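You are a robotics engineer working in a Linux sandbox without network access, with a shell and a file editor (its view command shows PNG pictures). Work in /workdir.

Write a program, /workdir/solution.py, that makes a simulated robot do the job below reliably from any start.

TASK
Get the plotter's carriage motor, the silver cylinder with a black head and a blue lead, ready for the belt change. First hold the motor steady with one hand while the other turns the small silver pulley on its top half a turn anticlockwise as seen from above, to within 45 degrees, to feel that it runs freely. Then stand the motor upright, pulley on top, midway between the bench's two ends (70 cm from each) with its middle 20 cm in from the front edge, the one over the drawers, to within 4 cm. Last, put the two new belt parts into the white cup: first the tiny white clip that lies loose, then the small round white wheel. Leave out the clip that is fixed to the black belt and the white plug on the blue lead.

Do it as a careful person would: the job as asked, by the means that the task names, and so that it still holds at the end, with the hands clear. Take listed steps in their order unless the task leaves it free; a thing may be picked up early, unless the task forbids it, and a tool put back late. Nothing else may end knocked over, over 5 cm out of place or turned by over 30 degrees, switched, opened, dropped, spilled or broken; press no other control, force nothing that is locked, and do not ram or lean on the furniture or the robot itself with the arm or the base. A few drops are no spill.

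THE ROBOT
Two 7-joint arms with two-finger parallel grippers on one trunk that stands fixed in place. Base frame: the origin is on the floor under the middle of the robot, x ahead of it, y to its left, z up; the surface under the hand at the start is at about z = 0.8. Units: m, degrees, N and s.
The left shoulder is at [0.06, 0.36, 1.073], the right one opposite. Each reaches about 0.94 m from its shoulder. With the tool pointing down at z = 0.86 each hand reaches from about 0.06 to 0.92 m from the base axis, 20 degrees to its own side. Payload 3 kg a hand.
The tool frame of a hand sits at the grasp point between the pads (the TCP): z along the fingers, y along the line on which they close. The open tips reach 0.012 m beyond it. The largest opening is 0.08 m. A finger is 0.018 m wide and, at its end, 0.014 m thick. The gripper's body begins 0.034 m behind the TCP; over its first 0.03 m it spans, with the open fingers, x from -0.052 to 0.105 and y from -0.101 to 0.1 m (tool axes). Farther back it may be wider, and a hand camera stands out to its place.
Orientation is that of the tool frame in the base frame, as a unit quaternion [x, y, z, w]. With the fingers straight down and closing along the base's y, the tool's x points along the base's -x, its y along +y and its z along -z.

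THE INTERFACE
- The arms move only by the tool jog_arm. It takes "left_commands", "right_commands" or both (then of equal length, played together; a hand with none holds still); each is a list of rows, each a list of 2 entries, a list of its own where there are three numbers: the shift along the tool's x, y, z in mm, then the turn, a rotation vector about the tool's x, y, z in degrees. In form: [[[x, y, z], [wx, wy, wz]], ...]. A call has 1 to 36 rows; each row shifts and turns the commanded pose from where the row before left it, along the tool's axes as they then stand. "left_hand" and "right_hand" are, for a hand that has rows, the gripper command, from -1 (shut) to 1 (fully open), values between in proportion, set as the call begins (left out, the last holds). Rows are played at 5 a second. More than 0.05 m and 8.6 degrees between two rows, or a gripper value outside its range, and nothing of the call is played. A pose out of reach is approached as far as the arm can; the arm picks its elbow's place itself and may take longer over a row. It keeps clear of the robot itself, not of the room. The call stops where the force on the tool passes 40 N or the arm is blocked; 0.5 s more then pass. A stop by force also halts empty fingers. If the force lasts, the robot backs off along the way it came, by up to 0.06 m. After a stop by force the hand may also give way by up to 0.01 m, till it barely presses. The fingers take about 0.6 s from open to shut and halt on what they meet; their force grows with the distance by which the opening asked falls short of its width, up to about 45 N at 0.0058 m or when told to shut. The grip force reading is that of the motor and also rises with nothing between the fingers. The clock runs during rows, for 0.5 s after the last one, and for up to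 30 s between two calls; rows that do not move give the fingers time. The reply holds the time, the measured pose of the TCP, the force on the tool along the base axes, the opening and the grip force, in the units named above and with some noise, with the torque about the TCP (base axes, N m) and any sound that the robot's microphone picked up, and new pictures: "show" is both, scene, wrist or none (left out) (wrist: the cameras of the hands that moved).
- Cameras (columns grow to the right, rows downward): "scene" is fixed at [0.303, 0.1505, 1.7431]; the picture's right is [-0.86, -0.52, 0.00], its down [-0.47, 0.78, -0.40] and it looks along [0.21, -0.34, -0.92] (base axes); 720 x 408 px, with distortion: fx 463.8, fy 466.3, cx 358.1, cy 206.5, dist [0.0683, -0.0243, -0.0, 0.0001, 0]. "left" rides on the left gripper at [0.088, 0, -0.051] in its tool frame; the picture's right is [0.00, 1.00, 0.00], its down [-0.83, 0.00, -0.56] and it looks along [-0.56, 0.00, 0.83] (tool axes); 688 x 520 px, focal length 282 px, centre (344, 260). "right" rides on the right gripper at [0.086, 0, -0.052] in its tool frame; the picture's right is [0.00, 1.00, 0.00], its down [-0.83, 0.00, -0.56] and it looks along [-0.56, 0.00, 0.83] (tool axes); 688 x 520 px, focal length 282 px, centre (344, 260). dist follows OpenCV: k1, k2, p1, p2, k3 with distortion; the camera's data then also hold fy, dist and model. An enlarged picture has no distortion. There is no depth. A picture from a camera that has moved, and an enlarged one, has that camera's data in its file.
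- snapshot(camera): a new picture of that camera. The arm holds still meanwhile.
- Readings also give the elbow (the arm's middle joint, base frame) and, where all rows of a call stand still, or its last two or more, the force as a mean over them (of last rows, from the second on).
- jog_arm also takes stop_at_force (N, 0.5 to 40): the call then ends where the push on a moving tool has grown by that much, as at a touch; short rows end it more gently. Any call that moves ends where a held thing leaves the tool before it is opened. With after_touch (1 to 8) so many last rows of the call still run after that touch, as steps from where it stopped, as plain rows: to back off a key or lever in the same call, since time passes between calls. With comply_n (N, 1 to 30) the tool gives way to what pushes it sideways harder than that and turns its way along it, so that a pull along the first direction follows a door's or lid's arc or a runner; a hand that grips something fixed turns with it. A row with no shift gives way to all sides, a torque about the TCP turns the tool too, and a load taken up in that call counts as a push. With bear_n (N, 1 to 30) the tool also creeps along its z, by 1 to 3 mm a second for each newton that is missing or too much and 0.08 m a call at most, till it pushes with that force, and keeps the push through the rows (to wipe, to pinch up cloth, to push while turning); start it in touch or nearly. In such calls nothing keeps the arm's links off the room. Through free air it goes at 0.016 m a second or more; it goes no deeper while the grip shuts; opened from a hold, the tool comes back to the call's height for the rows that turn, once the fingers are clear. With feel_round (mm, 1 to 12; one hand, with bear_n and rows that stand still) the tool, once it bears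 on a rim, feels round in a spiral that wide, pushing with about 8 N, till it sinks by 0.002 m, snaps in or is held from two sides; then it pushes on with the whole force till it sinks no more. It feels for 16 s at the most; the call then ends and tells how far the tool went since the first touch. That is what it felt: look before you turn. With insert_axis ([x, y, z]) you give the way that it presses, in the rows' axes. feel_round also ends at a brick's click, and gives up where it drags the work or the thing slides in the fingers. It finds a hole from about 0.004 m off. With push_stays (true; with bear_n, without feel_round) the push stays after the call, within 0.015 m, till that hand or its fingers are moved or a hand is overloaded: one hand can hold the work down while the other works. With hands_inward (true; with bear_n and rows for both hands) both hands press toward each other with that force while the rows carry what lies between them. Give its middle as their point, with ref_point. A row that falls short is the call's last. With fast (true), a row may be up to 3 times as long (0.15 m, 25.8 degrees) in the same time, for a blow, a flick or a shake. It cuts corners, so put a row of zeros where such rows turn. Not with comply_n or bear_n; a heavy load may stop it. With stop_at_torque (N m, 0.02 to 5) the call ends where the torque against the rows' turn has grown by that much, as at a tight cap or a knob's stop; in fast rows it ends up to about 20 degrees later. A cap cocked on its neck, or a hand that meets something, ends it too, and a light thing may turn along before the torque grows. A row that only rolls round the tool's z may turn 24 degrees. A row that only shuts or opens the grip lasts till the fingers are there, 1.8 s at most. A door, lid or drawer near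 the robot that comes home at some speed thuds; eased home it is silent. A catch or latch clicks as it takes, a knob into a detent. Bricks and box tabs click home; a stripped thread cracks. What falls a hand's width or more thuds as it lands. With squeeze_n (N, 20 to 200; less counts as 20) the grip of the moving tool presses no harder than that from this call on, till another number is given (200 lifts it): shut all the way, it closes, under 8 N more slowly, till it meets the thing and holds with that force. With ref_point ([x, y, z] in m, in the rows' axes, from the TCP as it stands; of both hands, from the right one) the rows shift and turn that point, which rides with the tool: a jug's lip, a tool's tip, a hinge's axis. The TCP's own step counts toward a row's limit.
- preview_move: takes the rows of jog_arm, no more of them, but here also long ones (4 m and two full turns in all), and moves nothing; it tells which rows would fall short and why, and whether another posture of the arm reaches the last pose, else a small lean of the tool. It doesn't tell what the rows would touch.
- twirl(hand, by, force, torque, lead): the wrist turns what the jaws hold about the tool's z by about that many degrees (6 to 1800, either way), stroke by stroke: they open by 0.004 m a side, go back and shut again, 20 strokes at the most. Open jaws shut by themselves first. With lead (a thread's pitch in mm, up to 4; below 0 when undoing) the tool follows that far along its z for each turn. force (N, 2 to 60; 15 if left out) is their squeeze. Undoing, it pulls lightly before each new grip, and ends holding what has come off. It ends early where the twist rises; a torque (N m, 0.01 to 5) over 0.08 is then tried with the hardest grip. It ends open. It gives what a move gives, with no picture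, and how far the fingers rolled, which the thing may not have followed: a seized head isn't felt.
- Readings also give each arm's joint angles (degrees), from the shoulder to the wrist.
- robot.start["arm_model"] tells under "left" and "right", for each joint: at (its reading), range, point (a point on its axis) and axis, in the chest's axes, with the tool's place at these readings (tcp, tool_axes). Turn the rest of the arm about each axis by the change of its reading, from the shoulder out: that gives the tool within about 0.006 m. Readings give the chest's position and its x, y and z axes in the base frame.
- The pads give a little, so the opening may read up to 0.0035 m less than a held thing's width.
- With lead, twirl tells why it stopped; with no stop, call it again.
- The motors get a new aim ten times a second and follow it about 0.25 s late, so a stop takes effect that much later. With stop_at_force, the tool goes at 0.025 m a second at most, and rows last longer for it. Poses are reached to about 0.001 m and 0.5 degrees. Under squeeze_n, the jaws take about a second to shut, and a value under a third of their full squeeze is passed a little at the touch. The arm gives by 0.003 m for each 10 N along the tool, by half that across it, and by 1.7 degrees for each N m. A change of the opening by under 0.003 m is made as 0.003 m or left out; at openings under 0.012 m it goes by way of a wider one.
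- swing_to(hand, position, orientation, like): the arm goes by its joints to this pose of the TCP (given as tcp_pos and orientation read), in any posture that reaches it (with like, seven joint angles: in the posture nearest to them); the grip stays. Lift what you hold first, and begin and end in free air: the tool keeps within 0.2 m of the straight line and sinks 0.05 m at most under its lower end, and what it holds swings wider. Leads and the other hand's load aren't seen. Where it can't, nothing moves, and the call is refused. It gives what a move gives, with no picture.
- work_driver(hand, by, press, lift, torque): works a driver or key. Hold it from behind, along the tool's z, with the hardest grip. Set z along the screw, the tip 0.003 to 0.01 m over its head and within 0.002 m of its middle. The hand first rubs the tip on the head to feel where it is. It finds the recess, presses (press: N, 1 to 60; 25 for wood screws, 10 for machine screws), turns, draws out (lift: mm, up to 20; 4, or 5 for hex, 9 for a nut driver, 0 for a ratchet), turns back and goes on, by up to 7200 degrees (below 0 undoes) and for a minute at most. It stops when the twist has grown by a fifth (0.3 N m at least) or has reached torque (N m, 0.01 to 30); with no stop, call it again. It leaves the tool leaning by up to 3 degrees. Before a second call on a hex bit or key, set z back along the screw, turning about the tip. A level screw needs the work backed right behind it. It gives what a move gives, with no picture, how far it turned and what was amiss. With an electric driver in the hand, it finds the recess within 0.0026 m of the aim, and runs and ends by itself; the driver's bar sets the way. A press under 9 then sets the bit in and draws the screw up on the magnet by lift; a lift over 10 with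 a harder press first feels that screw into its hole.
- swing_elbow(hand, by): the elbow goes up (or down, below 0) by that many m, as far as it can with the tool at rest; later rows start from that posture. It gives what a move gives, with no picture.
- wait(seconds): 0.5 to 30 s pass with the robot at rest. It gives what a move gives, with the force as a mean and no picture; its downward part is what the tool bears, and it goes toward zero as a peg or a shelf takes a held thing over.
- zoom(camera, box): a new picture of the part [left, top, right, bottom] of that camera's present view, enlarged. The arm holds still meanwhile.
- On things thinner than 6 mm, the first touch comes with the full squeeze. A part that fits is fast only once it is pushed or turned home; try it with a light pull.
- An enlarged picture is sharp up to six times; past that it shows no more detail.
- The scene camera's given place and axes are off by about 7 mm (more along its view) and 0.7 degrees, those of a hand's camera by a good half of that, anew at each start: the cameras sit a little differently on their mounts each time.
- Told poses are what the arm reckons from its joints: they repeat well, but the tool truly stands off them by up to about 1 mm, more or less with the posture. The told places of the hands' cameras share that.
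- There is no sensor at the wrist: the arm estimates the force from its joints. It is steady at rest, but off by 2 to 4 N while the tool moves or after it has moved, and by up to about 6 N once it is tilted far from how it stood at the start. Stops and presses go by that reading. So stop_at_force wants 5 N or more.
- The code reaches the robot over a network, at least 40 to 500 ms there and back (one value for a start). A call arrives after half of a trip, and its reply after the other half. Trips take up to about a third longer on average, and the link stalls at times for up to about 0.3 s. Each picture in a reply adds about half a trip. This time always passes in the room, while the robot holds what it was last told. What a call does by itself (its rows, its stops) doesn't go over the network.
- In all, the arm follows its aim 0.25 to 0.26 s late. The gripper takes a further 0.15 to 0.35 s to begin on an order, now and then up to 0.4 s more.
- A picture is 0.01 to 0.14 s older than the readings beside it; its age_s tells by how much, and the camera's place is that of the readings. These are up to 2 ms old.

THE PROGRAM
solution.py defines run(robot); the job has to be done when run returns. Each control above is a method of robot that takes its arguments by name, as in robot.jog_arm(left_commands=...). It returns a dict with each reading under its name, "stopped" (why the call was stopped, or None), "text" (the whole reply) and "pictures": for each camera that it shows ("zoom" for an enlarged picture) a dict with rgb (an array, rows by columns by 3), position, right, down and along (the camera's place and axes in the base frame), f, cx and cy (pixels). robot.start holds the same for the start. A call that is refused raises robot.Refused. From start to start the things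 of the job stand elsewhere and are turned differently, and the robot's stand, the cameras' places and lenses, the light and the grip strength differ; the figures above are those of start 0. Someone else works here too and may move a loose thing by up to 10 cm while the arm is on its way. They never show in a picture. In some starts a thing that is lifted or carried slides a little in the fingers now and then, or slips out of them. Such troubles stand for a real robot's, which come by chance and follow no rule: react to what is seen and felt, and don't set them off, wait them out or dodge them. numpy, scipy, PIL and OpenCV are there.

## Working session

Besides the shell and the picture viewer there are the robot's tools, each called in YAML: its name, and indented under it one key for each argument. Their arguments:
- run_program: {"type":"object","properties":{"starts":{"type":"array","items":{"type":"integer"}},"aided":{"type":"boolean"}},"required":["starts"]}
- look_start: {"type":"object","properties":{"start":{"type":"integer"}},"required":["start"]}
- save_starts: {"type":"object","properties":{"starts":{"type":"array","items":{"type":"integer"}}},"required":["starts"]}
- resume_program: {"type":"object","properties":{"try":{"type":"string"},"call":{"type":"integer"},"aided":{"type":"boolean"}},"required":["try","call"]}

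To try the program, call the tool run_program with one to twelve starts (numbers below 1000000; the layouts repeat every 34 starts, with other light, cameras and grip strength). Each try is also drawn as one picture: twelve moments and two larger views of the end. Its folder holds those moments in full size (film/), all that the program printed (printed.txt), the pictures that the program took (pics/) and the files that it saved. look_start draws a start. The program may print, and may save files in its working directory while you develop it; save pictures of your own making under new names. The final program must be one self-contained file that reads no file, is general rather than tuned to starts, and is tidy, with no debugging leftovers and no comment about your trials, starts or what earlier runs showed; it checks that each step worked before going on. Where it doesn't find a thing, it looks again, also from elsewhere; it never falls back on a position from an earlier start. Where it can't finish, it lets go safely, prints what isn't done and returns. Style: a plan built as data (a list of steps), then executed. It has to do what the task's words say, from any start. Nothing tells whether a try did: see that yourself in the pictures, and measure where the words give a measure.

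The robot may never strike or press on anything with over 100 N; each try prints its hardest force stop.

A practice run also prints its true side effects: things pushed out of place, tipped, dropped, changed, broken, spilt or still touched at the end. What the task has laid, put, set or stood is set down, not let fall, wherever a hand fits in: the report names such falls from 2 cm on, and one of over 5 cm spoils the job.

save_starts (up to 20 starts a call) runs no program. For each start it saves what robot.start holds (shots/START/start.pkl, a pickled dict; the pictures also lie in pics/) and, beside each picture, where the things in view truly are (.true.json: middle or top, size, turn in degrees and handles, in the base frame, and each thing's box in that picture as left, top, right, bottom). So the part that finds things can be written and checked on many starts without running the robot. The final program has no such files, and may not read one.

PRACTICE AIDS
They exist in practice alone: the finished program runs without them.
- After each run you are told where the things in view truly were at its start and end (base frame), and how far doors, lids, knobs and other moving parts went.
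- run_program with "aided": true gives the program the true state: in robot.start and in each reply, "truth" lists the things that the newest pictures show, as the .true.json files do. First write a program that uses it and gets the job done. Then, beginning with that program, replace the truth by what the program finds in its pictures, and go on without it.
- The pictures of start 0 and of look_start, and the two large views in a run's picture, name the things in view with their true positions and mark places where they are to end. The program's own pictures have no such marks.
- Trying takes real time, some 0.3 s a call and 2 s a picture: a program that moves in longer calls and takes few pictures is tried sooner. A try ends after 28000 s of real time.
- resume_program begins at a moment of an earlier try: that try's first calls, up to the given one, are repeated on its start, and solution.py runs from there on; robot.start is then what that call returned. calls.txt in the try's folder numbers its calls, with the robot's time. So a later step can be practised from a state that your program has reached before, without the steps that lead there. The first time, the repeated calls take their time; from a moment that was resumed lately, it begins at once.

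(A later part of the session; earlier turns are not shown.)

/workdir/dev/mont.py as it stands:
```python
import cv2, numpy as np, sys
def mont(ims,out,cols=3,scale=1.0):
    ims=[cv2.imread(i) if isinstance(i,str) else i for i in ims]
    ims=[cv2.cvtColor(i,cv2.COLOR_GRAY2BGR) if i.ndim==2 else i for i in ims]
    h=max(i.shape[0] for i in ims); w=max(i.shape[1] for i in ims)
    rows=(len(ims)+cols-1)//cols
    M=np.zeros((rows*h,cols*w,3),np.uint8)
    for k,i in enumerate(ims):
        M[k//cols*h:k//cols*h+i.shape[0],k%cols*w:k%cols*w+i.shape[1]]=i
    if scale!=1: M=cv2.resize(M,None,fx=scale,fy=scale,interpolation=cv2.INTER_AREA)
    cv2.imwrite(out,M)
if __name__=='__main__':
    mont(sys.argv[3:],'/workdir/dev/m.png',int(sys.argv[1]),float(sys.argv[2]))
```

```bash
cd /workdir; cat src/a_shapes.py src/b_vision.py
```

```text
"""Get the plotter's carriage motor ready for the belt change.

The left hand holds the motor while the right one turns its pulley, the motor
is stood at its place, and the clip and the wheel go into the cup. Everything
is found with the hand cameras. Lengths are in m and angles in degrees, except
in the shape tables, which are in mm.
"""
import itertools
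from collections import namedtuple
from dataclasses import dataclass, replace

import cv2
import numpy as np
from scipy.ndimage import gaussian_filter1d, map_coordinates, maximum_filter1d, median_filter
from scipy.spatial.transform import Rotation

BENCH_Z = 0.80
BENCH_LENGTH = 1.40
GOAL_INSET = 0.20
UP = np.array([0.0, 0.0, 1.0])
TOOL_DOWN = np.diag([-1.0, 1.0, -1.0])


class Failed(Exception):
    """A step did not work out."""


# ---------------------------------------------------------------- geometry

Pose = namedtuple("Pose", "p R")


def spin(axis, angle):
    return Rotation.from_rotvec(np.multiply(axis, angle), degrees=True).as_matrix()


def heading(angle):
    return np.array([np.cos(np.radians(angle)), np.sin(np.radians(angle)), 0.0])


def bearing(vector):
    return np.degrees(np.arctan2(vector[1], vector[0]))


def wrap(angle, period=360):
    return (angle + period / 2) % period - period / 2


def distance(a, b):
    return np.linalg.norm(np.subtract(a, b), axis=-1)


def at_height(xy, height):
    return np.array([xy[0], xy[1], BENCH_Z + height])


def ramp(value, zero, one):
    return np.clip((value - zero) / (one - zero), 0, 1)


class Grid:
    """Square cells on a level plane; columns run along x and rows along y."""

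    def __init__(self, low, high, cell):
        self.low, self.cell = np.asarray(low, float), cell
        columns, rows = np.ceil((high - self.low) / cell).astype(int) + 1
        self.xy = self.low + cell * np.dstack(np.meshgrid(np.arange(columns), np.arange(rows)))

    @classmethod
    def around(cls, xy, reach, cell):
        return cls(np.subtract(xy, reach), np.add(xy, reach), cell)

    def points(self, height):
        return np.dstack([self.xy, np.full(self.xy.shape[:2], BENCH_Z + height)])

    def place(self, index):
        return self.low + self.cell * np.asarray(index)


# ------------------------------------------------------------------ shapes

def circle(radius, x=0, y=0):
    return [(x + radius * heading(a)[0], y + radius * heading(a)[1]) for a in range(0, 360, 15)]


def oblong(length, breadth):
    return [(x * length / 2, y * breadth / 2) for x, y in ((-1, -1), (1, -1), (1, 1), (-1, 1))]


def solid(outline, bottom, top, top_outline=None):
    """A convex upright solid, as its lower and its upper ring of corners."""
    rings = ((outline, bottom), (top_outline or outline, top))
    return np.array([[(x, y, z) for x, y in ring] for ring, z in rings]) / 1000


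# solids show in the picture as `look`; `extra` ones only take up room. `level` is the height of the main
# outline, `size` that outline's length and breadth, and `fill` the part of the oblong round it that it fills.
Shape = namedtuple("Shape", "look level solids extra size fill", defaults=((), None, None))

MOTOR = Shape("dark", 0.104, solids=[
    solid(circle(27.3), 79, 106),
    solid([(-15, 22), (-14, 30), (-3, 33), (9, 30), (11, 24), (0, 0)], 91, 106),
    solid([(18, 20), (48, 17), (55, 11), (54, -9), (46, -16), (26, -23), (16, -21)], 94, 106),
    solid([(0, -25), (2, -40), (10, -48), (12, -48), (12, -24)], 94, 106),
    solid([(23, -26), (45, -24), (57, -56), (37, -56)], 100, 108),
], extra=[
    solid(circle(24.5), 0, 79),
    solid(circle(9), 106, 132),
    solid([(10, -24), (10, -48), (38, -56), (58, -56), (58, 9), (50, 9)], 94, 117),
    solid(circle(5, 46, 0), 68, 94),
])
BARREL_WIDTH = 0.048
MOTOR_MIDDLE = np.array([0.0075, -0.005, 0.0])
PULLEY = Shape("light", 0.132, [solid(circle(9), 131, 132)])
PULLEY_WIDTH = 0.018

WHITE = "shaded white"
CUP = Shape(WHITE, 0.055, [solid(circle(33), 0, 55, circle(41.5))])
CUP_INSIDE = Shape(WHITE, 0.055, [solid(circle(31), 3, 55, circle(39.5))])
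CUP_FLOOR = 0.003

# The ways in which each part can rest on the bench, the usual one first.
PARTS = {
    "clip": [
        Shape(WHITE, 0.009, [solid(oblong(16, 9), 0, 9), solid(oblong(14, 4), 9, 21)], (), (0.016, 0.0092), 0.96),
        Shape(WHITE, 0.007, [solid(oblong(21, 16), 0, 8)], (), (0.021, 0.0162), 0.94),
        Shape(WHITE, 0.015, [solid(oblong(21, 8), 0, 16)], (), (0.0215, 0.0095), 0.79),
    ],
    "wheel": [
        Shape(WHITE, 0.014, [solid(circle(12), 0, 14)], (), (0.0235, 0.0235), 0.79),
        Shape(WHITE, 0.012, [solid(oblong(23, 21), 0, 23)], (), (0.0238, 0.0218), 0.89),
    ],
}
PART_HEIGHT = 0.021
PLUG_SIZE = (0.0185, 0.0123)
SMALL_THING = Shape(WHITE, 0.02, [solid(circle(13), 0, 21), solid(circle(6), 0, 21)])


@dataclass
class Thing:
    """A shape that stands somewhere on the bench."""
    shape: Shape
    xy: np.ndarray
    yaw: float = 0.0
    score: float = 0.0

    def placed(self, solids):
        return [s @ spin(UP, self.yaw).T + at_height(self.xy, 0) for s in solids]

    def skin(self, spacing=0.006):
        """Points all over the thing's sides."""
        points = []
        for low, high in self.placed([*self.shape.solids, *self.shape.extra]):
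            levels = np.linspace(low, high, int((high[0, 2] - low[0, 2]) / spacing) + 2)
            for ring in levels:
                for a, b in zip(ring, np.roll(ring, 1, 0)):
                    points.append(np.linspace(a, b, int(distance(a, b) / (2 * spacing)) + 1, endpoint=False))
        return np.vstack(points)


def hand_boxes(opening):
    """The hand as boxes in the tool frame: rows of (low corner, high corner), fingers first."""
    finger = [((-9, 0, -3), (9, 14.5, 12)), ((-9.5, 0, -9), (9.5, 18, -3)),
              ((-10, 0, -15), (10, 21.5, -9)), ((-10.5, 0, -34), (10.5, 26, -15))]
    body = [((-22, -102, -66), (22, 102, -32)), ((-33, -102, -110), (33, 102, -66)),
            ((-52, -18, -83), (-22, 18, -45)), ((22, -16, -110), (112, 16, -48)), ((-50, -90, -220), (50, 90, -110))]
    one = np.array(finger) / 1000 + [0, opening / 2, 0]
    other = np.sort(one * [1, -1, 1], axis=1)
    return np.concatenate([one, other, np.array(body) / 1000])


def clearance(pose, boxes, points, enough=0.03):
    """The least distance from boxes that ride on the tool to the points, below zero inside."""
    local = (points - pose.p) @ pose.R
    local = local[((local > boxes[:, 0].min(0) - enough) & (local < boxes[:, 1].max(0) + enough)).all(1)]
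    gaps = np.maximum(boxes[:, None, 0] - local, local - boxes[:, None, 1])
    return (np.linalg.norm(np.maximum(gaps, 0), axis=2) + np.minimum(gaps.max(2), 0)).min(initial=enough)


def rise_needed(pose, boxes, points, margin):
    """How far boxes that ride on the tool must rise to be above all the points; below zero if they are."""
    local, up = (points - pose.p) @ pose.R, UP @ pose.R + 1e-9
    faces = np.array([local - boxes[:, None, 0] + margin, local - boxes[:, None, 1] - margin]) / up
    enter, leave = faces.min(0).max(2), faces.max(0).min(2)
    return leave[enter < leave].max(initial=-1)


def corners(box):
    return np.array(list(itertools.product(*box.T)))


# ------------------------------------------------------------------ vision

class View:
    """A picture from a hand's camera, with what each pixel looks like."""

    def __init__(self, picture, tool, opening):
        self.tool, self.opening = tool, opening
        self.told_eye = self.eye = np.array(picture["position"])
        self.axes = np.array([picture["right"], picture["down"], picture["along"]]).T
        self.f, self.centre = picture["f"], np.array([picture["cx"], picture["cy"]]) - 0.5
        blur = 0.7 if self.f < 400 else 1.5
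        red, green, blue = cv2.split(np.log(cv2.GaussianBlur(picture["rgb"].astype(np.float32), (0, 0), blur) + 12))
        self.colour = np.dstack([(red + green + blue) / 3, green - blue, red - green])
        self.looks = {"light": self.colour[..., 0].copy()}
        self.free = None

    def pixel(self, points):
        local = (points - self.eye) @ self.axes
        return self.centre + self.f * local[..., :2] / np.maximum(local[..., 2:], 1e-4)

    def cast(self, pixels, height):
        rays = np.insert((pixels - self.centre) / self.f, 2, 1, axis=-1) @ self.axes.T
        return onto_plane(self.eye, rays, height)

    def mount(self, offset):
        """Correct the camera's place, and mark the pixels that the hand does not hide."""
        self.eye = self.told_eye + self.tool.R @ offset
        hidden = np.zeros(self.colour.shape[:2], np.uint8)
        for box in (*hand_boxes(self.opening)[:8], np.array([(-0.02, -0.1, -0.05), (0.022, 0.1, -0.03)])):
            grown = corners(box + [[-0.0015], [0.0015]]) @ self.tool.R.T + self.tool.p
            cv2.fillConvexPoly(hidden, cv2.convexHull(self.pixel(grown).astype(np.int32)), 1)
        self.free = hidden == 0

    def wood_samples(self):
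        """The colours of the pixels that show the middle of the workspace."""
        rows, columns = np.nonzero(self.free[::8, ::8])
        xy = self.cast(np.c_[columns, rows] * 8.0, 0)
        return self.colour[rows * 8, columns * 8][(np.abs(xy - [0.62, 0]) < [0.2, 0.55]).all(1)]

    def classify(self, wood):
        """Compare each pixel with the bench round it; `wood` is the bench's usual colour."""
        small = cv2.resize(self.colour, None, fx=1 / 8, fy=1 / 8, interpolation=cv2.INTER_AREA)
        alike = (np.abs(small - wood)[..., 1:] < 0.07).all(2)
        usual = np.median(small[alike], axis=0) if alike.sum() > 50 else wood
        bench = usual
        for _ in range(3):
            weight = (np.abs(small - bench) < [0.5, 0.06, 0.07]).all(2, keepdims=True).astype(np.float32)
            bench = (cv2.GaussianBlur(small * weight, (0, 0), 5) + 1e-3 * usual) \
                / (cv2.GaussianBlur(weight, (0, 0), 5)[..., None] + 1e-3)
        light, yellow, red = cv2.split(self.colour - cv2.resize(bench.astype(np.float32), self.free.shape[::-1]))
        pale = -(yellow + red) + 0.25 * np.maximum(light - 0.15, 0)
        grey = ramp(pale, 0.07, 0.19) * ramp(np.abs(yellow - 1.3 * red), 0.40, 0.28) * ramp(pale, 0.85, 0.70)
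        other = np.maximum(ramp(np.abs(pale), 0.08, 0.20), ramp(np.abs(yellow - red), 0.10, 0.22))
        black = ramp(light, -1.1, -1.5)
        thing = np.maximum(other, black)
        self.looks.update({
            "thing": thing,
            "near thing": cv2.dilate(thing, disc_kernel(2)),
            "white": grey * ramp(light, -0.25, 0.05),
            "shaded white": grey * ramp(light, -1.3, -1.0),
            "dark": np.maximum(grey * (0.6 + 0.4 * ramp(light, 0, -0.35)), black),
            "blue": ramp(pale, 0.5, 0.8) * ramp(light, 0.1, -0.1),
        })

    def sample(self, look, points):
        """How much each point of an array of them has that look; NaN where it is not in view."""
        pixels = np.clip(self.pixel(points), -10, 5000).astype(np.float32)
        image = np.where(self.free, self.looks[look], np.nan).astype(np.float32)
        return cv2.remap(image, pixels, None, cv2.INTER_LINEAR, borderValue=np.nan)

    def find(self, thing, reach, turns=(0,)):
        """The best fit of the thing within reach of where it is thought to be."""
        for _ in range(2):
            span = max(np.abs(s[..., :2]).max() for s in thing.shape.solids)
            grid = Grid.around(thing.xy, reach + 2 * span + 0.04, 0.001 if span > 0.02 else 0.0005)
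            image = self.sample(thing.shape.look, grid.points(thing.shape.level))
            thing = best_fit(score_map(image, grid, thing, turns, self.eye), grid, thing, reach)
            reach, turns = 0.006, (0,) if len(turns) == 1 else np.arange(-6, 7, 1.5)
        return thing


def onto_plane(eye, rays, height):
    fall = np.minimum(rays[..., 2:], -1e-3)
    return eye[:2] + rays[..., :2] * (BENCH_Z + height - eye[2]) / fall


def disc_kernel(radius):
    size = 2 * int(round(radius)) + 1
    return cv2.getStructuringElement(cv2.MORPH_ELLIPSE, (size, size))


def silhouette(thing, solids, eye, half, cell):
    """The solids as seen from the eye (or from straight above), on the plane of the main outline."""
    image = np.zeros((2 * half + 1,) * 2, np.uint8)
    for points in thing.placed(solids):
        points = points.reshape(-1, 3)
        flat = points[:, :2] if eye is None else onto_plane(eye, points - eye, thing.shape.level)
        cells = np.clip((flat - thing.xy) / cell + half, -2000, 2000)
        cv2.fillConvexPoly(image, cv2.convexHull((cells * 16).astype(np.int32)), 1, shift=4)
    return image


def score_map(image, grid, thing, turns, eye=None):
    """For each cell: how much more the look shows inside the outline than round it, and at which yaw."""
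    image = np.nan_to_num(image - 0.5).astype(np.float32)
    span = max(np.abs(s[..., :2]).max() for s in thing.shape.solids)
    half = int((1.5 * span + 0.03) / grid.cell)
    band = disc_kernel(max(2, min(0.008, span / 3) / grid.cell))
    scores = []
    for turn in turns:
        turned = replace(thing, yaw=thing.yaw + turn)
        body = silhouette(turned, thing.shape.solids, eye, half, grid.cell)
        extra = silhouette(turned, thing.shape.extra, eye, half, grid.cell)
        ring = cv2.dilate(body, band) & ~body & ~extra
        scores.append(cv2.filter2D(image, -1, body / body.sum() - ring / ring.sum(), borderType=cv2.BORDER_CONSTANT))
    return np.max(scores, axis=0), thing.yaw + np.take(turns, np.argmax(scores, axis=0))


def best_fit(maps, grid, thing, reach):
    scores, yaws = maps
    scores = np.where(distance(grid.xy, thing.xy) <= reach, scores, -1)
    best = np.unravel_index(scores.argmax(), scores.shape)
    return replace(thing, xy=grid.xy[best], yaw=yaws[best], score=float(scores[best]))


def camera_offset(views):
    """How far the camera is off its told place, from where the edges of the open pads show."""
    view = views[0]
    light = np.mean([v.looks["light"] for v in views], axis=0)
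    edge, outward = [], []
    for side, part in itertools.product((-1, 1), np.linspace(0.15, 0.85, 5)):
        across = side * (view.opening / 2 + 0.007 * part)
        edge += [(0.0088, across, 0.0117), (-0.0088, across, -0.0028),
                 (0.0088, side * (view.opening / 2 + 0.0081), -0.0028 + 0.0145 * part)]
        outward += [(0, 0, 0.0005), (-0.0005, 0, 0), (0, side * 0.0005, 0)]
    edge, outward = np.array(edge), np.array(outward)

    def light_at(points):
        local = (points @ view.tool.R.T + view.tool.p - view.told_eye) @ view.axes
        pixels = view.centre + view.f * local[..., :2] / local[..., 2:]
        return map_coordinates(light, [pixels[..., 1], pixels[..., 0]], order=1, mode="nearest")

    offset = np.zeros(3)
    for reach, step in ((0.016, 0.0008), (0.001, 0.0002)):
        steps = np.arange(-reach, reach + step / 2, step)
        offsets = offset + np.array(list(itertools.product(steps, repeat=3)))
        shifted = edge - offsets[:, None]
        contrast = np.tanh(light_at(shifted + outward) - light_at(shifted - outward)).mean(1)
        offset = offsets[contrast.argmax()]
    return offset, contrast.max()


def samples(views, look, points):
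    return np.array([view.sample(look, points) for view in views])


Bench = namedtuple("Bench", "front inward")


def find_bench(views):
    """The middle of the bench's front edge and the direction in from it, or None."""
    grid = Grid((0.1, -1.0), np.array([1.0, 1.0]), 0.002)
    thing = np.fmax.reduce(samples(views, "thing", grid.points(0)))

    def edge_strength(points, outward):
        cells = [(points + side * 0.006 * outward - grid.low) / grid.cell for side in (1, -1)]
        outside, inside = (map_coordinates(thing, [c[..., 1], c[..., 0]], order=0, cval=np.nan) for c in cells)
        return gaussian_filter1d(np.nan_to_num(outside - inside).mean(1), 2)

    fronts = []
    depths = np.arange(0.15, 0.6, 0.002)
    for angle in np.arange(-12, 12.1, 0.25):
        inward, left = heading(angle)[:2], heading(angle + 90)[:2]
        strength = edge_strength(depths[:, None, None] * inward + np.linspace(-0.5, 0.5, 60)[:, None] * left, -inward)
        fronts.append((strength.max(), angle, depths[strength.argmax()]))
    front_strength, angle, depth = max(fronts)
    inward, left = heading(angle)[:2], heading(angle + 90)[:2]
    shifts = np.arange(-0.25, 0.25, 0.002)
    line = (depth + np.linspace(0.02, 0.3, 40))[:, None] * inward
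    ends = sum(edge_strength(line + (shifts + side * BENCH_LENGTH / 2)[:, None, None] * left, side * left)
               for side in (-1, 1))
    if front_strength < 0.35 or ends.max() < 0.5:
        return None
    return Bench(depth * inward + shifts[ends.argmax()] * left, inward)


def bench_grid(bench, cell, margin=0.01):
    """A grid over the bench, and which of its cells lie on the bench top."""
    grid = Grid(bench.front - [0.1, 0.8], bench.front + [0.7, 0.8], cell)
    return grid, on_bench(bench, grid.xy, margin)


def on_bench(bench, xy, margin):
    depth = (xy - bench.front) @ bench.inward
    along = (xy - bench.front) @ [-bench.inward[1], bench.inward[0]]
    return (depth > margin) & (depth < 0.62 - margin) & (np.abs(along) < BENCH_LENGTH / 2 - margin)


def likely_places(views, bench, shape, turns=(0,), count=4):
    """Where a tall thing may stand, the likeliest place first."""
    grid, top = bench_grid(bench, 0.003, margin=0.05)
    seen = samples(views, shape.look, grid.points(shape.level))
    image = np.nansum(seen, axis=0) / (np.isfinite(seen).sum(0) + 1)
    scores, yaws = score_map(image, grid, Thing(shape, bench.front), turns)
    scores[~top] = -1
    found = []
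    for _ in range(count):
        found.append(best_fit((scores, yaws), grid, Thing(shape, bench.front), 2))
        scores[distance(grid.xy, found[-1].xy) < 0.06] = -1
    return found


# A small white thing, which fills the part `fill` of the oblong round it. Of a ring close round it, `crowded` is
# the part that is not bare bench, `blue` the blue area (mm2), and `belted` the dark area off the barer of its ends.
Blob = namedtuple("Blob", "xy yaw size fill crowded blue belted sightings", defaults=(1,))


def covered(view, grid, height, things, spare):
    """The cells of the grid at that height that the things cover in the view, with some room to spare."""
    mask = np.zeros(grid.xy.shape[:2], np.uint8)
    for thing in things:
        for body in thing.placed([*thing.shape.solids, *thing.shape.extra]):
            cells = (onto_plane(view.eye, body.reshape(-1, 3) - view.eye, height) - grid.low) / grid.cell
            cv2.fillConvexPoly(mask, cv2.convexHull(np.round(cells).astype(np.int32)), 1)
    return cv2.dilate(mask, disc_kernel(spare / grid.cell)) > 0


def white_blobs(view, grid, tall_things=(), look="white"):
    """The small white things on the grid; the tall things are left out of the picture."""
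    points = grid.points(0.011)
    white, dark, blue, thing = (view.sample(name, points) for name in (look, "dark", "blue", "thing"))
    white[covered(view, grid, 0.011, tall_things, 0.001)] = 0
    near_tall = covered(view, grid, 0.011, tall_things, 0.004)
    dark[near_tall] = thing[near_tall] = 0
    mask = cv2.morphologyEx((white > 0.5).astype(np.uint8), cv2.MORPH_CLOSE, disc_kernel(0.001 / grid.cell))
    mask = cv2.morphologyEx(mask, cv2.MORPH_OPEN, disc_kernel(0.0012 / grid.cell))
    blobs = []
    for outline in cv2.findContours(mask, cv2.RETR_EXTERNAL, cv2.CHAIN_APPROX_SIMPLE)[0]:
        middle, sides, angle = cv2.minAreaRect(outline)
        size = (np.sort(sides)[::-1] + 0.5) * grid.cell
        if not (0.009 < size[0] < 0.045 and size[1] > 0.004):
            continue
        body = cv2.drawContours(np.zeros_like(mask), [outline], 0, 1, -1)
        ring = cv2.dilate(body, disc_kernel(0.008 / grid.cell)) > cv2.dilate(body, disc_kernel(0.003 / grid.cell))
        if np.isfinite(thing[ring]).mean() < 0.9 or np.nanmean(thing[ring]) > 0.5:
            continue
        xy, yaw, area = grid.place(middle), angle + (90 if sides[1] > sides[0] else 0), (grid.cell * 1000) ** 2
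        along, across = ((grid.xy[ring] - xy) @ spin(UP, yaw)[:2, :2]).T
        ends = [np.nansum(dark[ring][(side * along > 0) & (np.abs(across) < 0.005)]) for side in (-1, 1)]
        fill = cv2.contourArea(cv2.convexHull(outline)) / np.prod(sides)
        blobs.append(Blob(xy, yaw, size, fill, np.nanmean(thing[ring]), np.nansum(blue[ring]) * area, min(ends) * area))
    return blobs


def sightings(views, bench):
    """(eye, blob) pairs for the small white things that the views show on the bench."""
    grid = bench_grid(bench, 0.001)[0]
    return [(view.eye, blob) for view in views for blob in white_blobs(view, grid) if on_bench(bench, blob.xy, 0.005)]


def hides(thing, eye, xy):
    """Whether the thing stands between the eye and a place on the bench."""
    for body in thing.placed([*thing.shape.solids, *thing.shape.extra]):
        outline = cv2.convexHull(onto_plane(eye, body.reshape(-1, 3) - eye, 0.011).astype(np.float32))
        if cv2.pointPolygonTest(outline, tuple(xy), True) > -0.004:
            return True
    return False


def small_things(seen):
    """The blobs of some sightings, each once and as the steepest view shows it."""
    blobs = []
    for _, blob in sorted(seen, key=lambda pair: distance(pair[1].xy, pair[0][:2]) / (pair[0][2] - BENCH_Z)):
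        if all(distance(blob.xy, other.xy) > 0.017 for other in blobs):
            blobs.append(blob._replace(sightings=sum(distance(blob.xy, other.xy) <= 0.017 for _, other in seen)))
    return blobs


def misfit(blob, name):
    """How far the blob's size is from that of the named part, however that rests."""
    return min(distance(shape.size, blob.size) for shape in PARTS[name])


def unlikeness(blob, name):
    """A rough rank for a blob that may have been seen from far off and at a slant."""
    size = 60 * misfit(blob, name) + 60 * abs(blob.size[1] - PARTS[name][0].size[1])
    return size + 4 * blob.crowded + 0.4 * (blob.blue + blob.belted > 2) + 1 / blob.sightings


def as_part(blob, name):
    """A blob seen close up as the named part, or None. The plug and the belt's own clip have tethers."""
    errors = [distance(shape.size, blob.size) + 0.012 * abs(shape.fill - blob.fill) for shape in PARTS[name]]
    error, shape = min(errors), PARTS[name][np.argmin(errors)]
    on_lead = blob.blue > 1 and distance(PLUG_SIZE, blob.size) < error + 0.001
    on_belt = name == "clip" and blob.belted > 3
    score = 1 - 100 * error - blob.crowded
    if error > 0.0035 or score < 0.55 or on_lead or on_belt:
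        return None
    return Thing(shape, blob.xy, blob.yaw, score)


def surroundings(view, part, tall_things):
    """Points on the low things that lie round a part."""
    grid = Grid.around(part.xy, 0.06, 0.002)
    points = grid.points(0.004)
    known = covered(view, grid, 0.004, [part], 0.004) | covered(view, grid, 0.004, tall_things, 0.006)
    return points[(view.sample("thing", points) > 0.8) & ~known]


def pulley_mark(view, pulley):
    """The direction of the black mark on the pulley's top, or None."""
    rays = np.array([heading(angle) for angle in range(360)])
    points = at_height(pulley.xy, PULLEY.level) + np.linspace(0.005, 0.007, 9)[:, None, None] * rays
    light = gaussian_filter1d(view.sample("light", points).mean(0), 2, mode="wrap")
    dip = median_filter(light, 41, mode="wrap") - light
    others = dip[np.abs(wrap(np.arange(360) - dip.argmax())) > 25]
    return dip.argmax() if dip.max() > max(0.08, 2 * others.max()) else None


# What lies in the cup: places on its edges, counted from the cup's middle, and the area (mm2) that they span.
Contents = namedtuple("Contents", "places area")


def cup_contents(view, cup):
    grid = Grid.around(cup.xy, 0.035, 0.0003)
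    light = np.nan_to_num(view.sample("light", grid.points(0.01)))
    sharpness = np.hypot(*np.gradient(light - cv2.GaussianBlur(light, (0, 0), 4)))
    edges = (sharpness > 0.045) & (distance(grid.xy, cup.xy) < 0.026)
    _, labels, stats, _ = cv2.connectedComponentsWithStats(edges.astype(np.uint8))
    places = grid.xy[edges & (stats[labels, cv2.CC_STAT_AREA] > 25)] - cup.xy
    area = cv2.contourArea(cv2.convexHull(np.float32(1000 * places))) if len(places) else 0
    return Contents(places[::10], area)


def clutter(views, bench):
    """Points that fill the room in which no view sees through to the bare bench."""
    grid, filled = bench_grid(bench, 0.007)
    points = []
    for height in (0.003, *np.arange(0.01, 0.2, 0.01)):
        layer = grid.points(height)
        filled &= np.fmin.reduce(samples(views, "near thing", layer)) > 0.4
        points.append(layer[filled])
    return np.vstack(points)
```

```bash
cd /workdir; cat src/c_arm.py src/z_dev.py src/build.sh dev/lg.py dev/ed.py; ls runs
```

```text
# ------------------------------------------------------------------ motion

SAFE_HEIGHT = 0.20
CAMERA = np.array([0.087, 0.0, -0.051])
STILL = [[0, 0, 0], [0, 0, 0]]


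def tool_axes(facing, pitch):
    """Fingers down and level, seen from the camera along `facing`; a positive pitch lowers the camera."""
    return spin(UP, facing) @ spin((0, 1, 0), -pitch) @ TOOL_DOWN


def attitude(pose):
    facing = bearing(pose.R[:, 1]) - 90
    return facing, np.degrees(np.arctan2(pose.R[:, 2] @ heading(facing), -pose.R[2, 2]))


def moved(pose, shift):
    return Pose(pose.p + shift, pose.R)


def backed(pose, length):
    return moved(pose, -length * pose.R[:, 2])


def raised(pose, height=SAFE_HEIGHT):
    return moved(pose, UP * max(0.0, BENCH_Z + height - pose.p[2]))


def camera_pose(xy, height, facing, pitch):
    axes = tool_axes(facing, pitch)
    return Pose(at_height(xy, height) - axes @ CAMERA, axes)


def turn_between(a, b):
    return Rotation.from_matrix(a.R.T @ b.R).as_rotvec(degrees=True)


class Arm:
    """One arm with its gripper and its camera. `aim` and `gap` are the pose and the opening last asked for."""

    def __init__(self, robot, side):
        self.robot, self.side, self.reading = robot, side, robot.start
        self.sign = 1 if side == "left" else -1
        self.shoulder = np.array(robot.start["chest position"]) + [0.06, 0.36 * self.sign, 0]
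        self.rest = Pose(np.array([0.35, 0.55 * self.sign, 1.15]), TOOL_DOWN)
        self.rest_joints = list(robot.start[side + "_joint angles"])
        self.offset = self.wood = None
        self.swung = False
        self.gap = 0.08
        self.aim = self.pose

    @property
    def pose(self):
        return Pose(np.array(self.reading[self.side + "_tcp_pos"]),
                    Rotation.from_quat(self.reading[self.side + "_orientation"]).as_matrix())

    @property
    def opening(self):
        return self.reading[self.side + "_width"]

    def is_high(self):
        return self.pose.p[2] > BENCH_Z + SAFE_HEIGHT - 0.015

    def is_empty(self):
        """Whether the fingers have closed on nothing."""
        return self.opening < 0.002

    def twist(self, pose):
        """How far the wrist is turned from the middle of its range."""
        return wrap(attitude(pose)[0] - bearing(pose.p - self.shoulder))

    def strain(self, pose):
        """Zero for an easy pose, one at the limit of the arm's reach or of the wrist's turn."""
        wrist = pose.p - 0.21 * pose.R[:, 2] - self.shoulder
        along = wrist @ pose.R[:, 2]
        stretch = np.hypot(along, distance(wrist, along * pose.R[:, 2]) - 0.088)
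        return max(0, (stretch - 0.55) / 0.155, (0.30 - stretch) / 0.08, (abs(self.twist(pose)) - 100) / 55)

    def between(self, a, b, parts):
        """The poses at those parts of the way from a to b; the wrist never turns through its stop."""
        (facing_a, pitch_a), (facing_b, pitch_b) = attitude(a), attitude(b)
        turn = wrap(facing_b - facing_a)
        if abs(turn) > 50:
            turn += 360 * round((self.twist(b) - self.twist(a) - turn) / 360)
        return [Pose(a.p + part * (b.p - a.p), tool_axes(facing_a + part * turn, pitch_a + part * (pitch_b - pitch_a)))
                for part in parts]

    def rows(self, poses, step, turn):
        rows, last = [], self.aim
        for goal in poses:
            sweep = 8 * np.linalg.norm(turn_between(*self.between(last, goal, (0, 1 / 8))))
            count = int(max(distance(goal.p, last.p) / step, sweep / turn)) + 1
            for pose in self.between(last, goal, np.arange(1, count + 1) / count):
                rows.append([(1000 * (pose.p - last.p) @ last.R).tolist(), turn_between(last, pose).tolist()])
                last = pose
        return rows

    def reaches(self, poses):
        try:
            reply = self.robot.preview_move(**{self.side + "_commands": self.rows(poses, 0.2, 45)})
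        except self.robot.Refused:
            return False
        return "every row is in reach" in reply["text"]

    def jog(self, rows, **options):
        """Play the rows; tells why they were stopped, or None."""
        for first in range(0, len(rows), 36):
            batch = rows[first:first + 36]
            self.reading = self.robot.jog_arm(**{self.side + "_commands": batch}, **options)
            for shift, turn in batch:
                self.aim = Pose(self.aim.p + self.aim.R @ shift / 1000, self.aim.R @ spin(turn, 1))
            if self.reading["stopped"] or self.is_high():
                self.aim = self.pose
            if self.reading["stopped"]:
                break
        return self.reading["stopped"]

    def move(self, poses, step=0.04):
        """Go through the poses, `step` at most to a row."""
        stopped = self.jog(self.rows(poses, step, 7))
        if stopped:
            raise Failed(stopped)
        if distance(self.pose.p, poses[-1].p) > 0.008 or np.linalg.norm(turn_between(self.pose, poses[-1])) > 3:
            self.aim = self.pose
            raise Failed(f"the {self.side} hand fell short of its aim")

    def creep(self, pose, step=0.005):
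        """Go slowly, ready to stop at a touch; tells whether there was one."""
        return bool(self.jog(self.rows([pose], step, 3), stop_at_force=7))

    def swing(self, pose, like):
        self.reading = self.robot.swing_to(hand=self.side, position=pose.p.tolist(), like=like,
                                           orientation=Rotation.from_matrix(pose.R).as_quat().tolist())
        self.swung, self.aim = True, self.pose
        if self.reading["stopped"]:
            raise Failed(self.reading["stopped"])

    def open(self, opening):
        self.gap = opening
        for _ in range(2):
            self.jog([STILL] * 4, **{self.side + "_hand": float(np.clip(opening / 0.04 - 1, -1, 1))})
            if self.opening > opening - 0.003:
                return
        raise Failed(f"the {self.side} hand did not open")

    def shut(self, squeeze):
        self.jog([STILL] * 8, squeeze_n=squeeze, **{self.side + "_hand": -1})
        return self.opening

    def withdraw(self):
        """Back out the way the fingers point, and rise to the safe height."""
        if not self.is_high():
            back = backed(self.aim, 0.07)
            self.move([back, raised(back)], step=0.02)

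    def park(self):
        self.withdraw()
        if self.swung or (distance(self.pose.p, self.rest.p) > 0.02 and not self.reaches([self.rest])):
            self.swing(self.rest, self.rest_joints)
            self.swung = False
        elif distance(self.pose.p, self.rest.p) > 0.02:
            self.move([self.rest])

    def ready(self):
        """Get to a safe height in the usual posture."""
        if self.swung:
            self.park()
        self.withdraw()

    def picture(self, box=None):
        if box is None:
            picture = self.robot.snapshot(camera=self.side)["pictures"][self.side]
        else:
            picture = self.robot.zoom(camera=self.side, box=box)["pictures"]["zoom"]
        return View(picture, self.pose, self.opening)

    def calibrate(self, views):
        """Learn the camera's true place and the bench's colour from pictures with open fingers."""
        self.offset, contrast = camera_offset(views)
        if contrast < 0.4:
            self.offset = np.zeros(3)
        for view in views:
            view.mount(self.offset)
        self.wood = np.median(np.vstack([view.wood_samples() for view in views]), axis=0)

    def interpret(self, view):
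        view.mount(self.offset)
        view.classify(self.wood)
        return view

    def look(self):
        return self.interpret(self.picture())

    def magnify(self, view, point, reach):
        """An enlarged view of what lies within reach of the point."""
        half = view.f * reach / distance(point, view.eye) * np.array([4 / 3, 1])
        size = np.array(view.free.shape[::-1])
        middle = np.clip(view.pixel(point), half, size - half)
        return self.interpret(self.picture(np.r_[middle - half, middle + half].astype(int).tolist()))

    def first_in_reach(self, options, route, tries=12):
        """Of (cost, choice) pairs, the cheapest choice whose route the arm can follow, or None."""
        for _, choice in sorted(options, key=lambda option: option[0])[:tries]:
            if self.reaches(route(choice)):
                return choice
        return None

    def look_down_on(self, xy, height, facing=None):
        """A view from straight above the place, or None where the arm cannot get there."""
        self.ready()
        facing = attitude(self.pose)[0] if facing is None else facing
        options = []
        for turn, pitch in itertools.product(range(-180, 180, 20), (-20, -10)):
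            pose = camera_pose(xy, height, facing + turn, pitch)
            if self.strain(pose) < 1:
                options.append((self.strain(pose) ** 2 + abs(turn) / 300 + (pitch + 20) / 100, pose))
        pose = self.first_in_reach(options, lambda choice: [choice])
        if pose is None:
            return None
        self.move([pose])
        return self.look()




# ==== dev harness
import pickle as _pk, traceback as _tb, time as _time
_run = run
class _Proxy:
    def __init__(s, robot):
        s._r = robot; s.start = robot.start; s.Refused = robot.Refused; s.log = []; s.txt = open('log.txt', 'w'); s.clock = 0; s.all = {}
        s._keep('start', {}, robot.start)
    def _keep(s, name, kw, r):
        d = dict(r); d['pictures'] = {k: {a: (cv2.imencode('.png', b)[1] if a == 'rgb' else b) for a, b in p.items()} for k, p in r.get('pictures', {}).items()}
        s.log.append((name, kw, d)); s.clock = r.get('clock', s.clock)
        for t in r.get('truth', []):
            o = s.all.get(t['name'])
            if o and 'centre' in t and 'screw' not in t['name'] and t['name'] not in ('tension spring', 'motor pulley', 'motor lead') and np.linalg.norm(np.array(o['centre']) - t['centre']) > 0.002:
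                s.say('   TRUTH', t['name'], t['centre'], t.get('yaw'), t.get('tilt'), 'moved %.0f' % (1000 * np.linalg.norm(np.array(o['centre']) - t['centre'])))
            s.all[t['name']] = t
    def say(s, *a):
        print(f'[{len(s.log)-1} {s.clock:.0f}s]', *a, file=s.txt, flush=True)
    def __getattr__(s, name):
        f = getattr(s._r, name)
        def call(**kw):
            try: r = f(**kw)
            except s.Refused as e:
                s.log.append((name, kw, {'refused': str(e)})); s.say('REFUSED', name, e); raise
            s._keep(name, kw, r)
            if r.get('stopped'): s.say('STOP', r['stopped'][:110])
            if name == 'preview_move' and 'every row is in reach' not in r['text']: s.say('  preview:', r['text'][:200].replace('\n', ' '))
            if 'heard' in r.get('text', '') or 'sound' in r.get('text', ''): s.say('SOUND', [l for l in r['text'].split('\n') if 'heard' in l or 'sound' in l])
            return r
        return call
def _short(x):
    if isinstance(x, Thing): return f'T({x.xy[0]:.4f},{x.xy[1]:.4f},{float(x.yaw):.0f},s{x.score:.2f})'
    if isinstance(x, Arm): return x.side
    if isinstance(x, Pose): return f'P({x.p[0]:.3f},{x.p[1]:.3f},{x.p[2]:.3f},f{attitude(x)[0]:.0f},p{attitude(x)[1]:.0f})'
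    if isinstance(x, Grasp): return f'G({_short(x.pose)},{x.opening:.3f})'
    if isinstance(x, (float, np.floating)): return f'{x:.4f}'
    if isinstance(x, np.ndarray): return str(x.round(4)) if x.size < 5 else f'<{len(x)}>'
    if isinstance(x, (View, Job, Shape)): return '_'
    if isinstance(x, (tuple, list)): return '(' + ','.join(map(_short, x)) + ')' if len(x) < 4 or not isinstance(x[0], Pose) else f'[{len(x)} {_short(x[0])}..{_short(x[-1])}]'
    return str(x)[:40]
_px = None
def _trace(owner, name, extra=None):
    f = getattr(owner, name) if owner else globals()[name]
    def g(*a, **k):
        try: r = f(*a, **k)
        except Exception as e:
            _px.say(name, 'RAISED', repr(e)[:120]); raise
        _px.say(name, *map(_short, a), '->', _short(r), extra(*a) if extra else ''); return r
    setattr(owner, name, g) if owner else globals().__setitem__(name, g)
for _n in ('locate', 'locate_part', 'motor_spot', 'carry_to', 'set_down', 'let_go'): _trace(Job, _n)
_trace(Job, 'survey', lambda j: f'bench {j.bench.front.round(4)} blobs ' + ' '.join(f'{b.xy.round(3)}x{b.sightings}' for b in small_things(j.seen)))
_trace(Job, 'read_turn', lambda j, f: f'turned {j.turned:.1f} first {j.first_mark}')
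_trace(View, 'find', lambda v, t, *a: {id(MOTOR): 'MOTOR', id(CUP): 'CUP', id(PULLEY): 'PULLEY'}.get(id(t.shape), 'PART')); _trace(None, 'pulley_mark'); _trace(Job, 'locate_cup', lambda j: f'area {j.contents.area:.0f} at {j.contents.places.mean(0).round(3) if len(j.contents.places) else None}'); _trace(Job, 'pick'); _trace(Job, 'set_aside'); _trace(None, 'camera_offset')
_trace(None, 'as_part')
for _n in ('shut', 'creep', 'swing', 'open'): _trace(Arm, _n, lambda a, *r: f'at {_short(a.pose)} w {a.opening:.4f} F {a.reading[a.side+"_ft_force"]}')
_trace(Job, 'carry', lambda j, a, w: f'top {max(p.p[2] for p in w):.3f} w {a.opening:.4f} at {_short(a.pose)}')
def run(robot):
    global _px
    _px = _Proxy(robot); t = _time.time()
    try: _run(_px)
    except Exception: _tb.print_exc()
    finally:
        _pk.dump(_px.log, open('log.pkl', 'wb'))
        print(f'clock {_px.clock:.0f} calls {len(_px.log)} real {_time.time()-t:.0f}')
#!/bin/bash
cd /workdir/src
cat a_shapes.py b_vision.py c_arm.py d_plan.py e_job.py > clean.py
if [ "$1" = final ]; then cp clean.py ../solution.py; else cat clean.py z_dev.py > ../solution.py; fi
python3 -c "import ast;ast.parse(open('/workdir/solution.py').read())" && wc -l ../solution.py
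import pickle, numpy as np, cv2, sys, os
np.set_printoptions(precision=4, suppress=True, linewidth=170)
exec(''.join(open(f'/workdir/src/{f}.py').read() for f in 'a_shapes b_vision c_arm d_plan e_job'.split()))
from mont import mont
class Log:
    def __init__(s,run):
        s.L=pickle.load(open(f'/workdir/runs/{run}/log.pkl','rb')); s.off={}; s.wood={}
        for h,n in (('left',3),('right',4)):
            idx=[i for i,(nm,kw,d) in enumerate(s.L) if nm=='snapshot' and kw['camera']==h][:n]
            vs=[s.raw(i) for i in idx]; s.off[h],c=camera_offset(vs)
            for v in vs: v.mount(s.off[h])
            s.wood[h]=np.median(np.vstack([v.wood_samples() for v in vs]),0)
    def state(s,i):
        while 'left_tcp_pos' not in s.L[i][2] or s.L[i][0] in('snapshot','zoom','preview_move'): i-=1
        return s.L[i][2]
    def raw(s,i):
        nm,kw,d=s.L[i]; h=kw['camera']; p=dict(d['pictures'].get('zoom') or d['pictures'][h]); p['rgb']=cv2.imdecode(p['rgb'],1)
        st=s.state(i); v=View(p,Pose(np.array(st[h+'_tcp_pos']),Rotation.from_quat(st[h+'_orientation']).as_matrix()),st[h+'_width'])
        v.rgb=p['rgb']; v.side=h; return v
    def view(s,i):
        v=s.raw(i); v.mount(s.off[v.side]); v.classify(s.wood[v.side]); return v
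    def truth(s,i,name):
        for nm,kw,d in s.L[i::-1]:
            for t in d.get('truth',[]):
                if t['name']==name: return t
def bgr(v): return np.ascontiguousarray(v.rgb[...,::-1])
if __name__=='__main__':
    # lg.py cols scale looks run:idx,idx ...
    ims=[]
    for a in sys.argv[4:]:
        run,idx=a.split(':'); g=Log(run)
        for i in map(int,idx.split(',')):
            v=g.view(i)
            for look in sys.argv[3].split(','):
                im=bgr(v) if look=='rgb' else cv2.cvtColor((np.where(v.free,v.looks[look.replace('_',' ')],0.3)*255).clip(0,255).astype(np.uint8),8)
                im=im.copy(); cv2.putText(im,f'{run} {i}',(5,25),0,0.8,(0,0,255),2); ims.append(im)
    mont(ims,'/workdir/dev/m.png',int(sys.argv[1]),float(sys.argv[2]))
def sub(f,a,b,n=1):
    f='/workdir/src/'+f
    s=open(f).read(); assert s.count(a)>=1,(f,a[:60]); s=s.replace(a,b) if n==0 else s.replace(a,b,n); open(f,'w').write(s)
def cut(f,a,b,new=''):
    f='/workdir/src/'+f
    s=open(f).read(); i=s.index(a); j=s.index(b,i); open(f,'w').write(s[:i]+new+s[j:])
003_start0
004_start0
005_start0
006_start1
006_start12
006_start16
006_start2
006_start20
006_start24
006_start5
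006_start6
006_start8
006_start9
007_start0
007_start1
007_start3
007_start4
008_start12
008_start14
008_start16
008_start18
008_start2
008_start20
008_start23
008_start24
008_start5
008_start6
008_start8
008_start9
009_start12
009_start18
009_start2
009_start20
010_start12
010_start14
010_start16
010_start2
010_start20
010_start23
010_start24
010_start29
010_start5
010_start6
010_start8
010_start9
011_start41
011_start44
011_start45
011_start47
011_start49
011_start51
011_start53
011_start55
012_start10
012_start11
012_start13
012_start15
012_start17
012_start19
012_start21
012_start22
012_start25
012_start26
012_start27
012_start28
013_start30
013_start31
013_start32
013_start33
013_start35
013_start37
013_start38
013_start52
013_start57
013_start62
014_start1000
014_start1001
014_start1002
014_start1003
014_start1004
014_start1005
014_start1006
014_start1007
014_start1008
014_start1009
014_start1010
014_start1011
```

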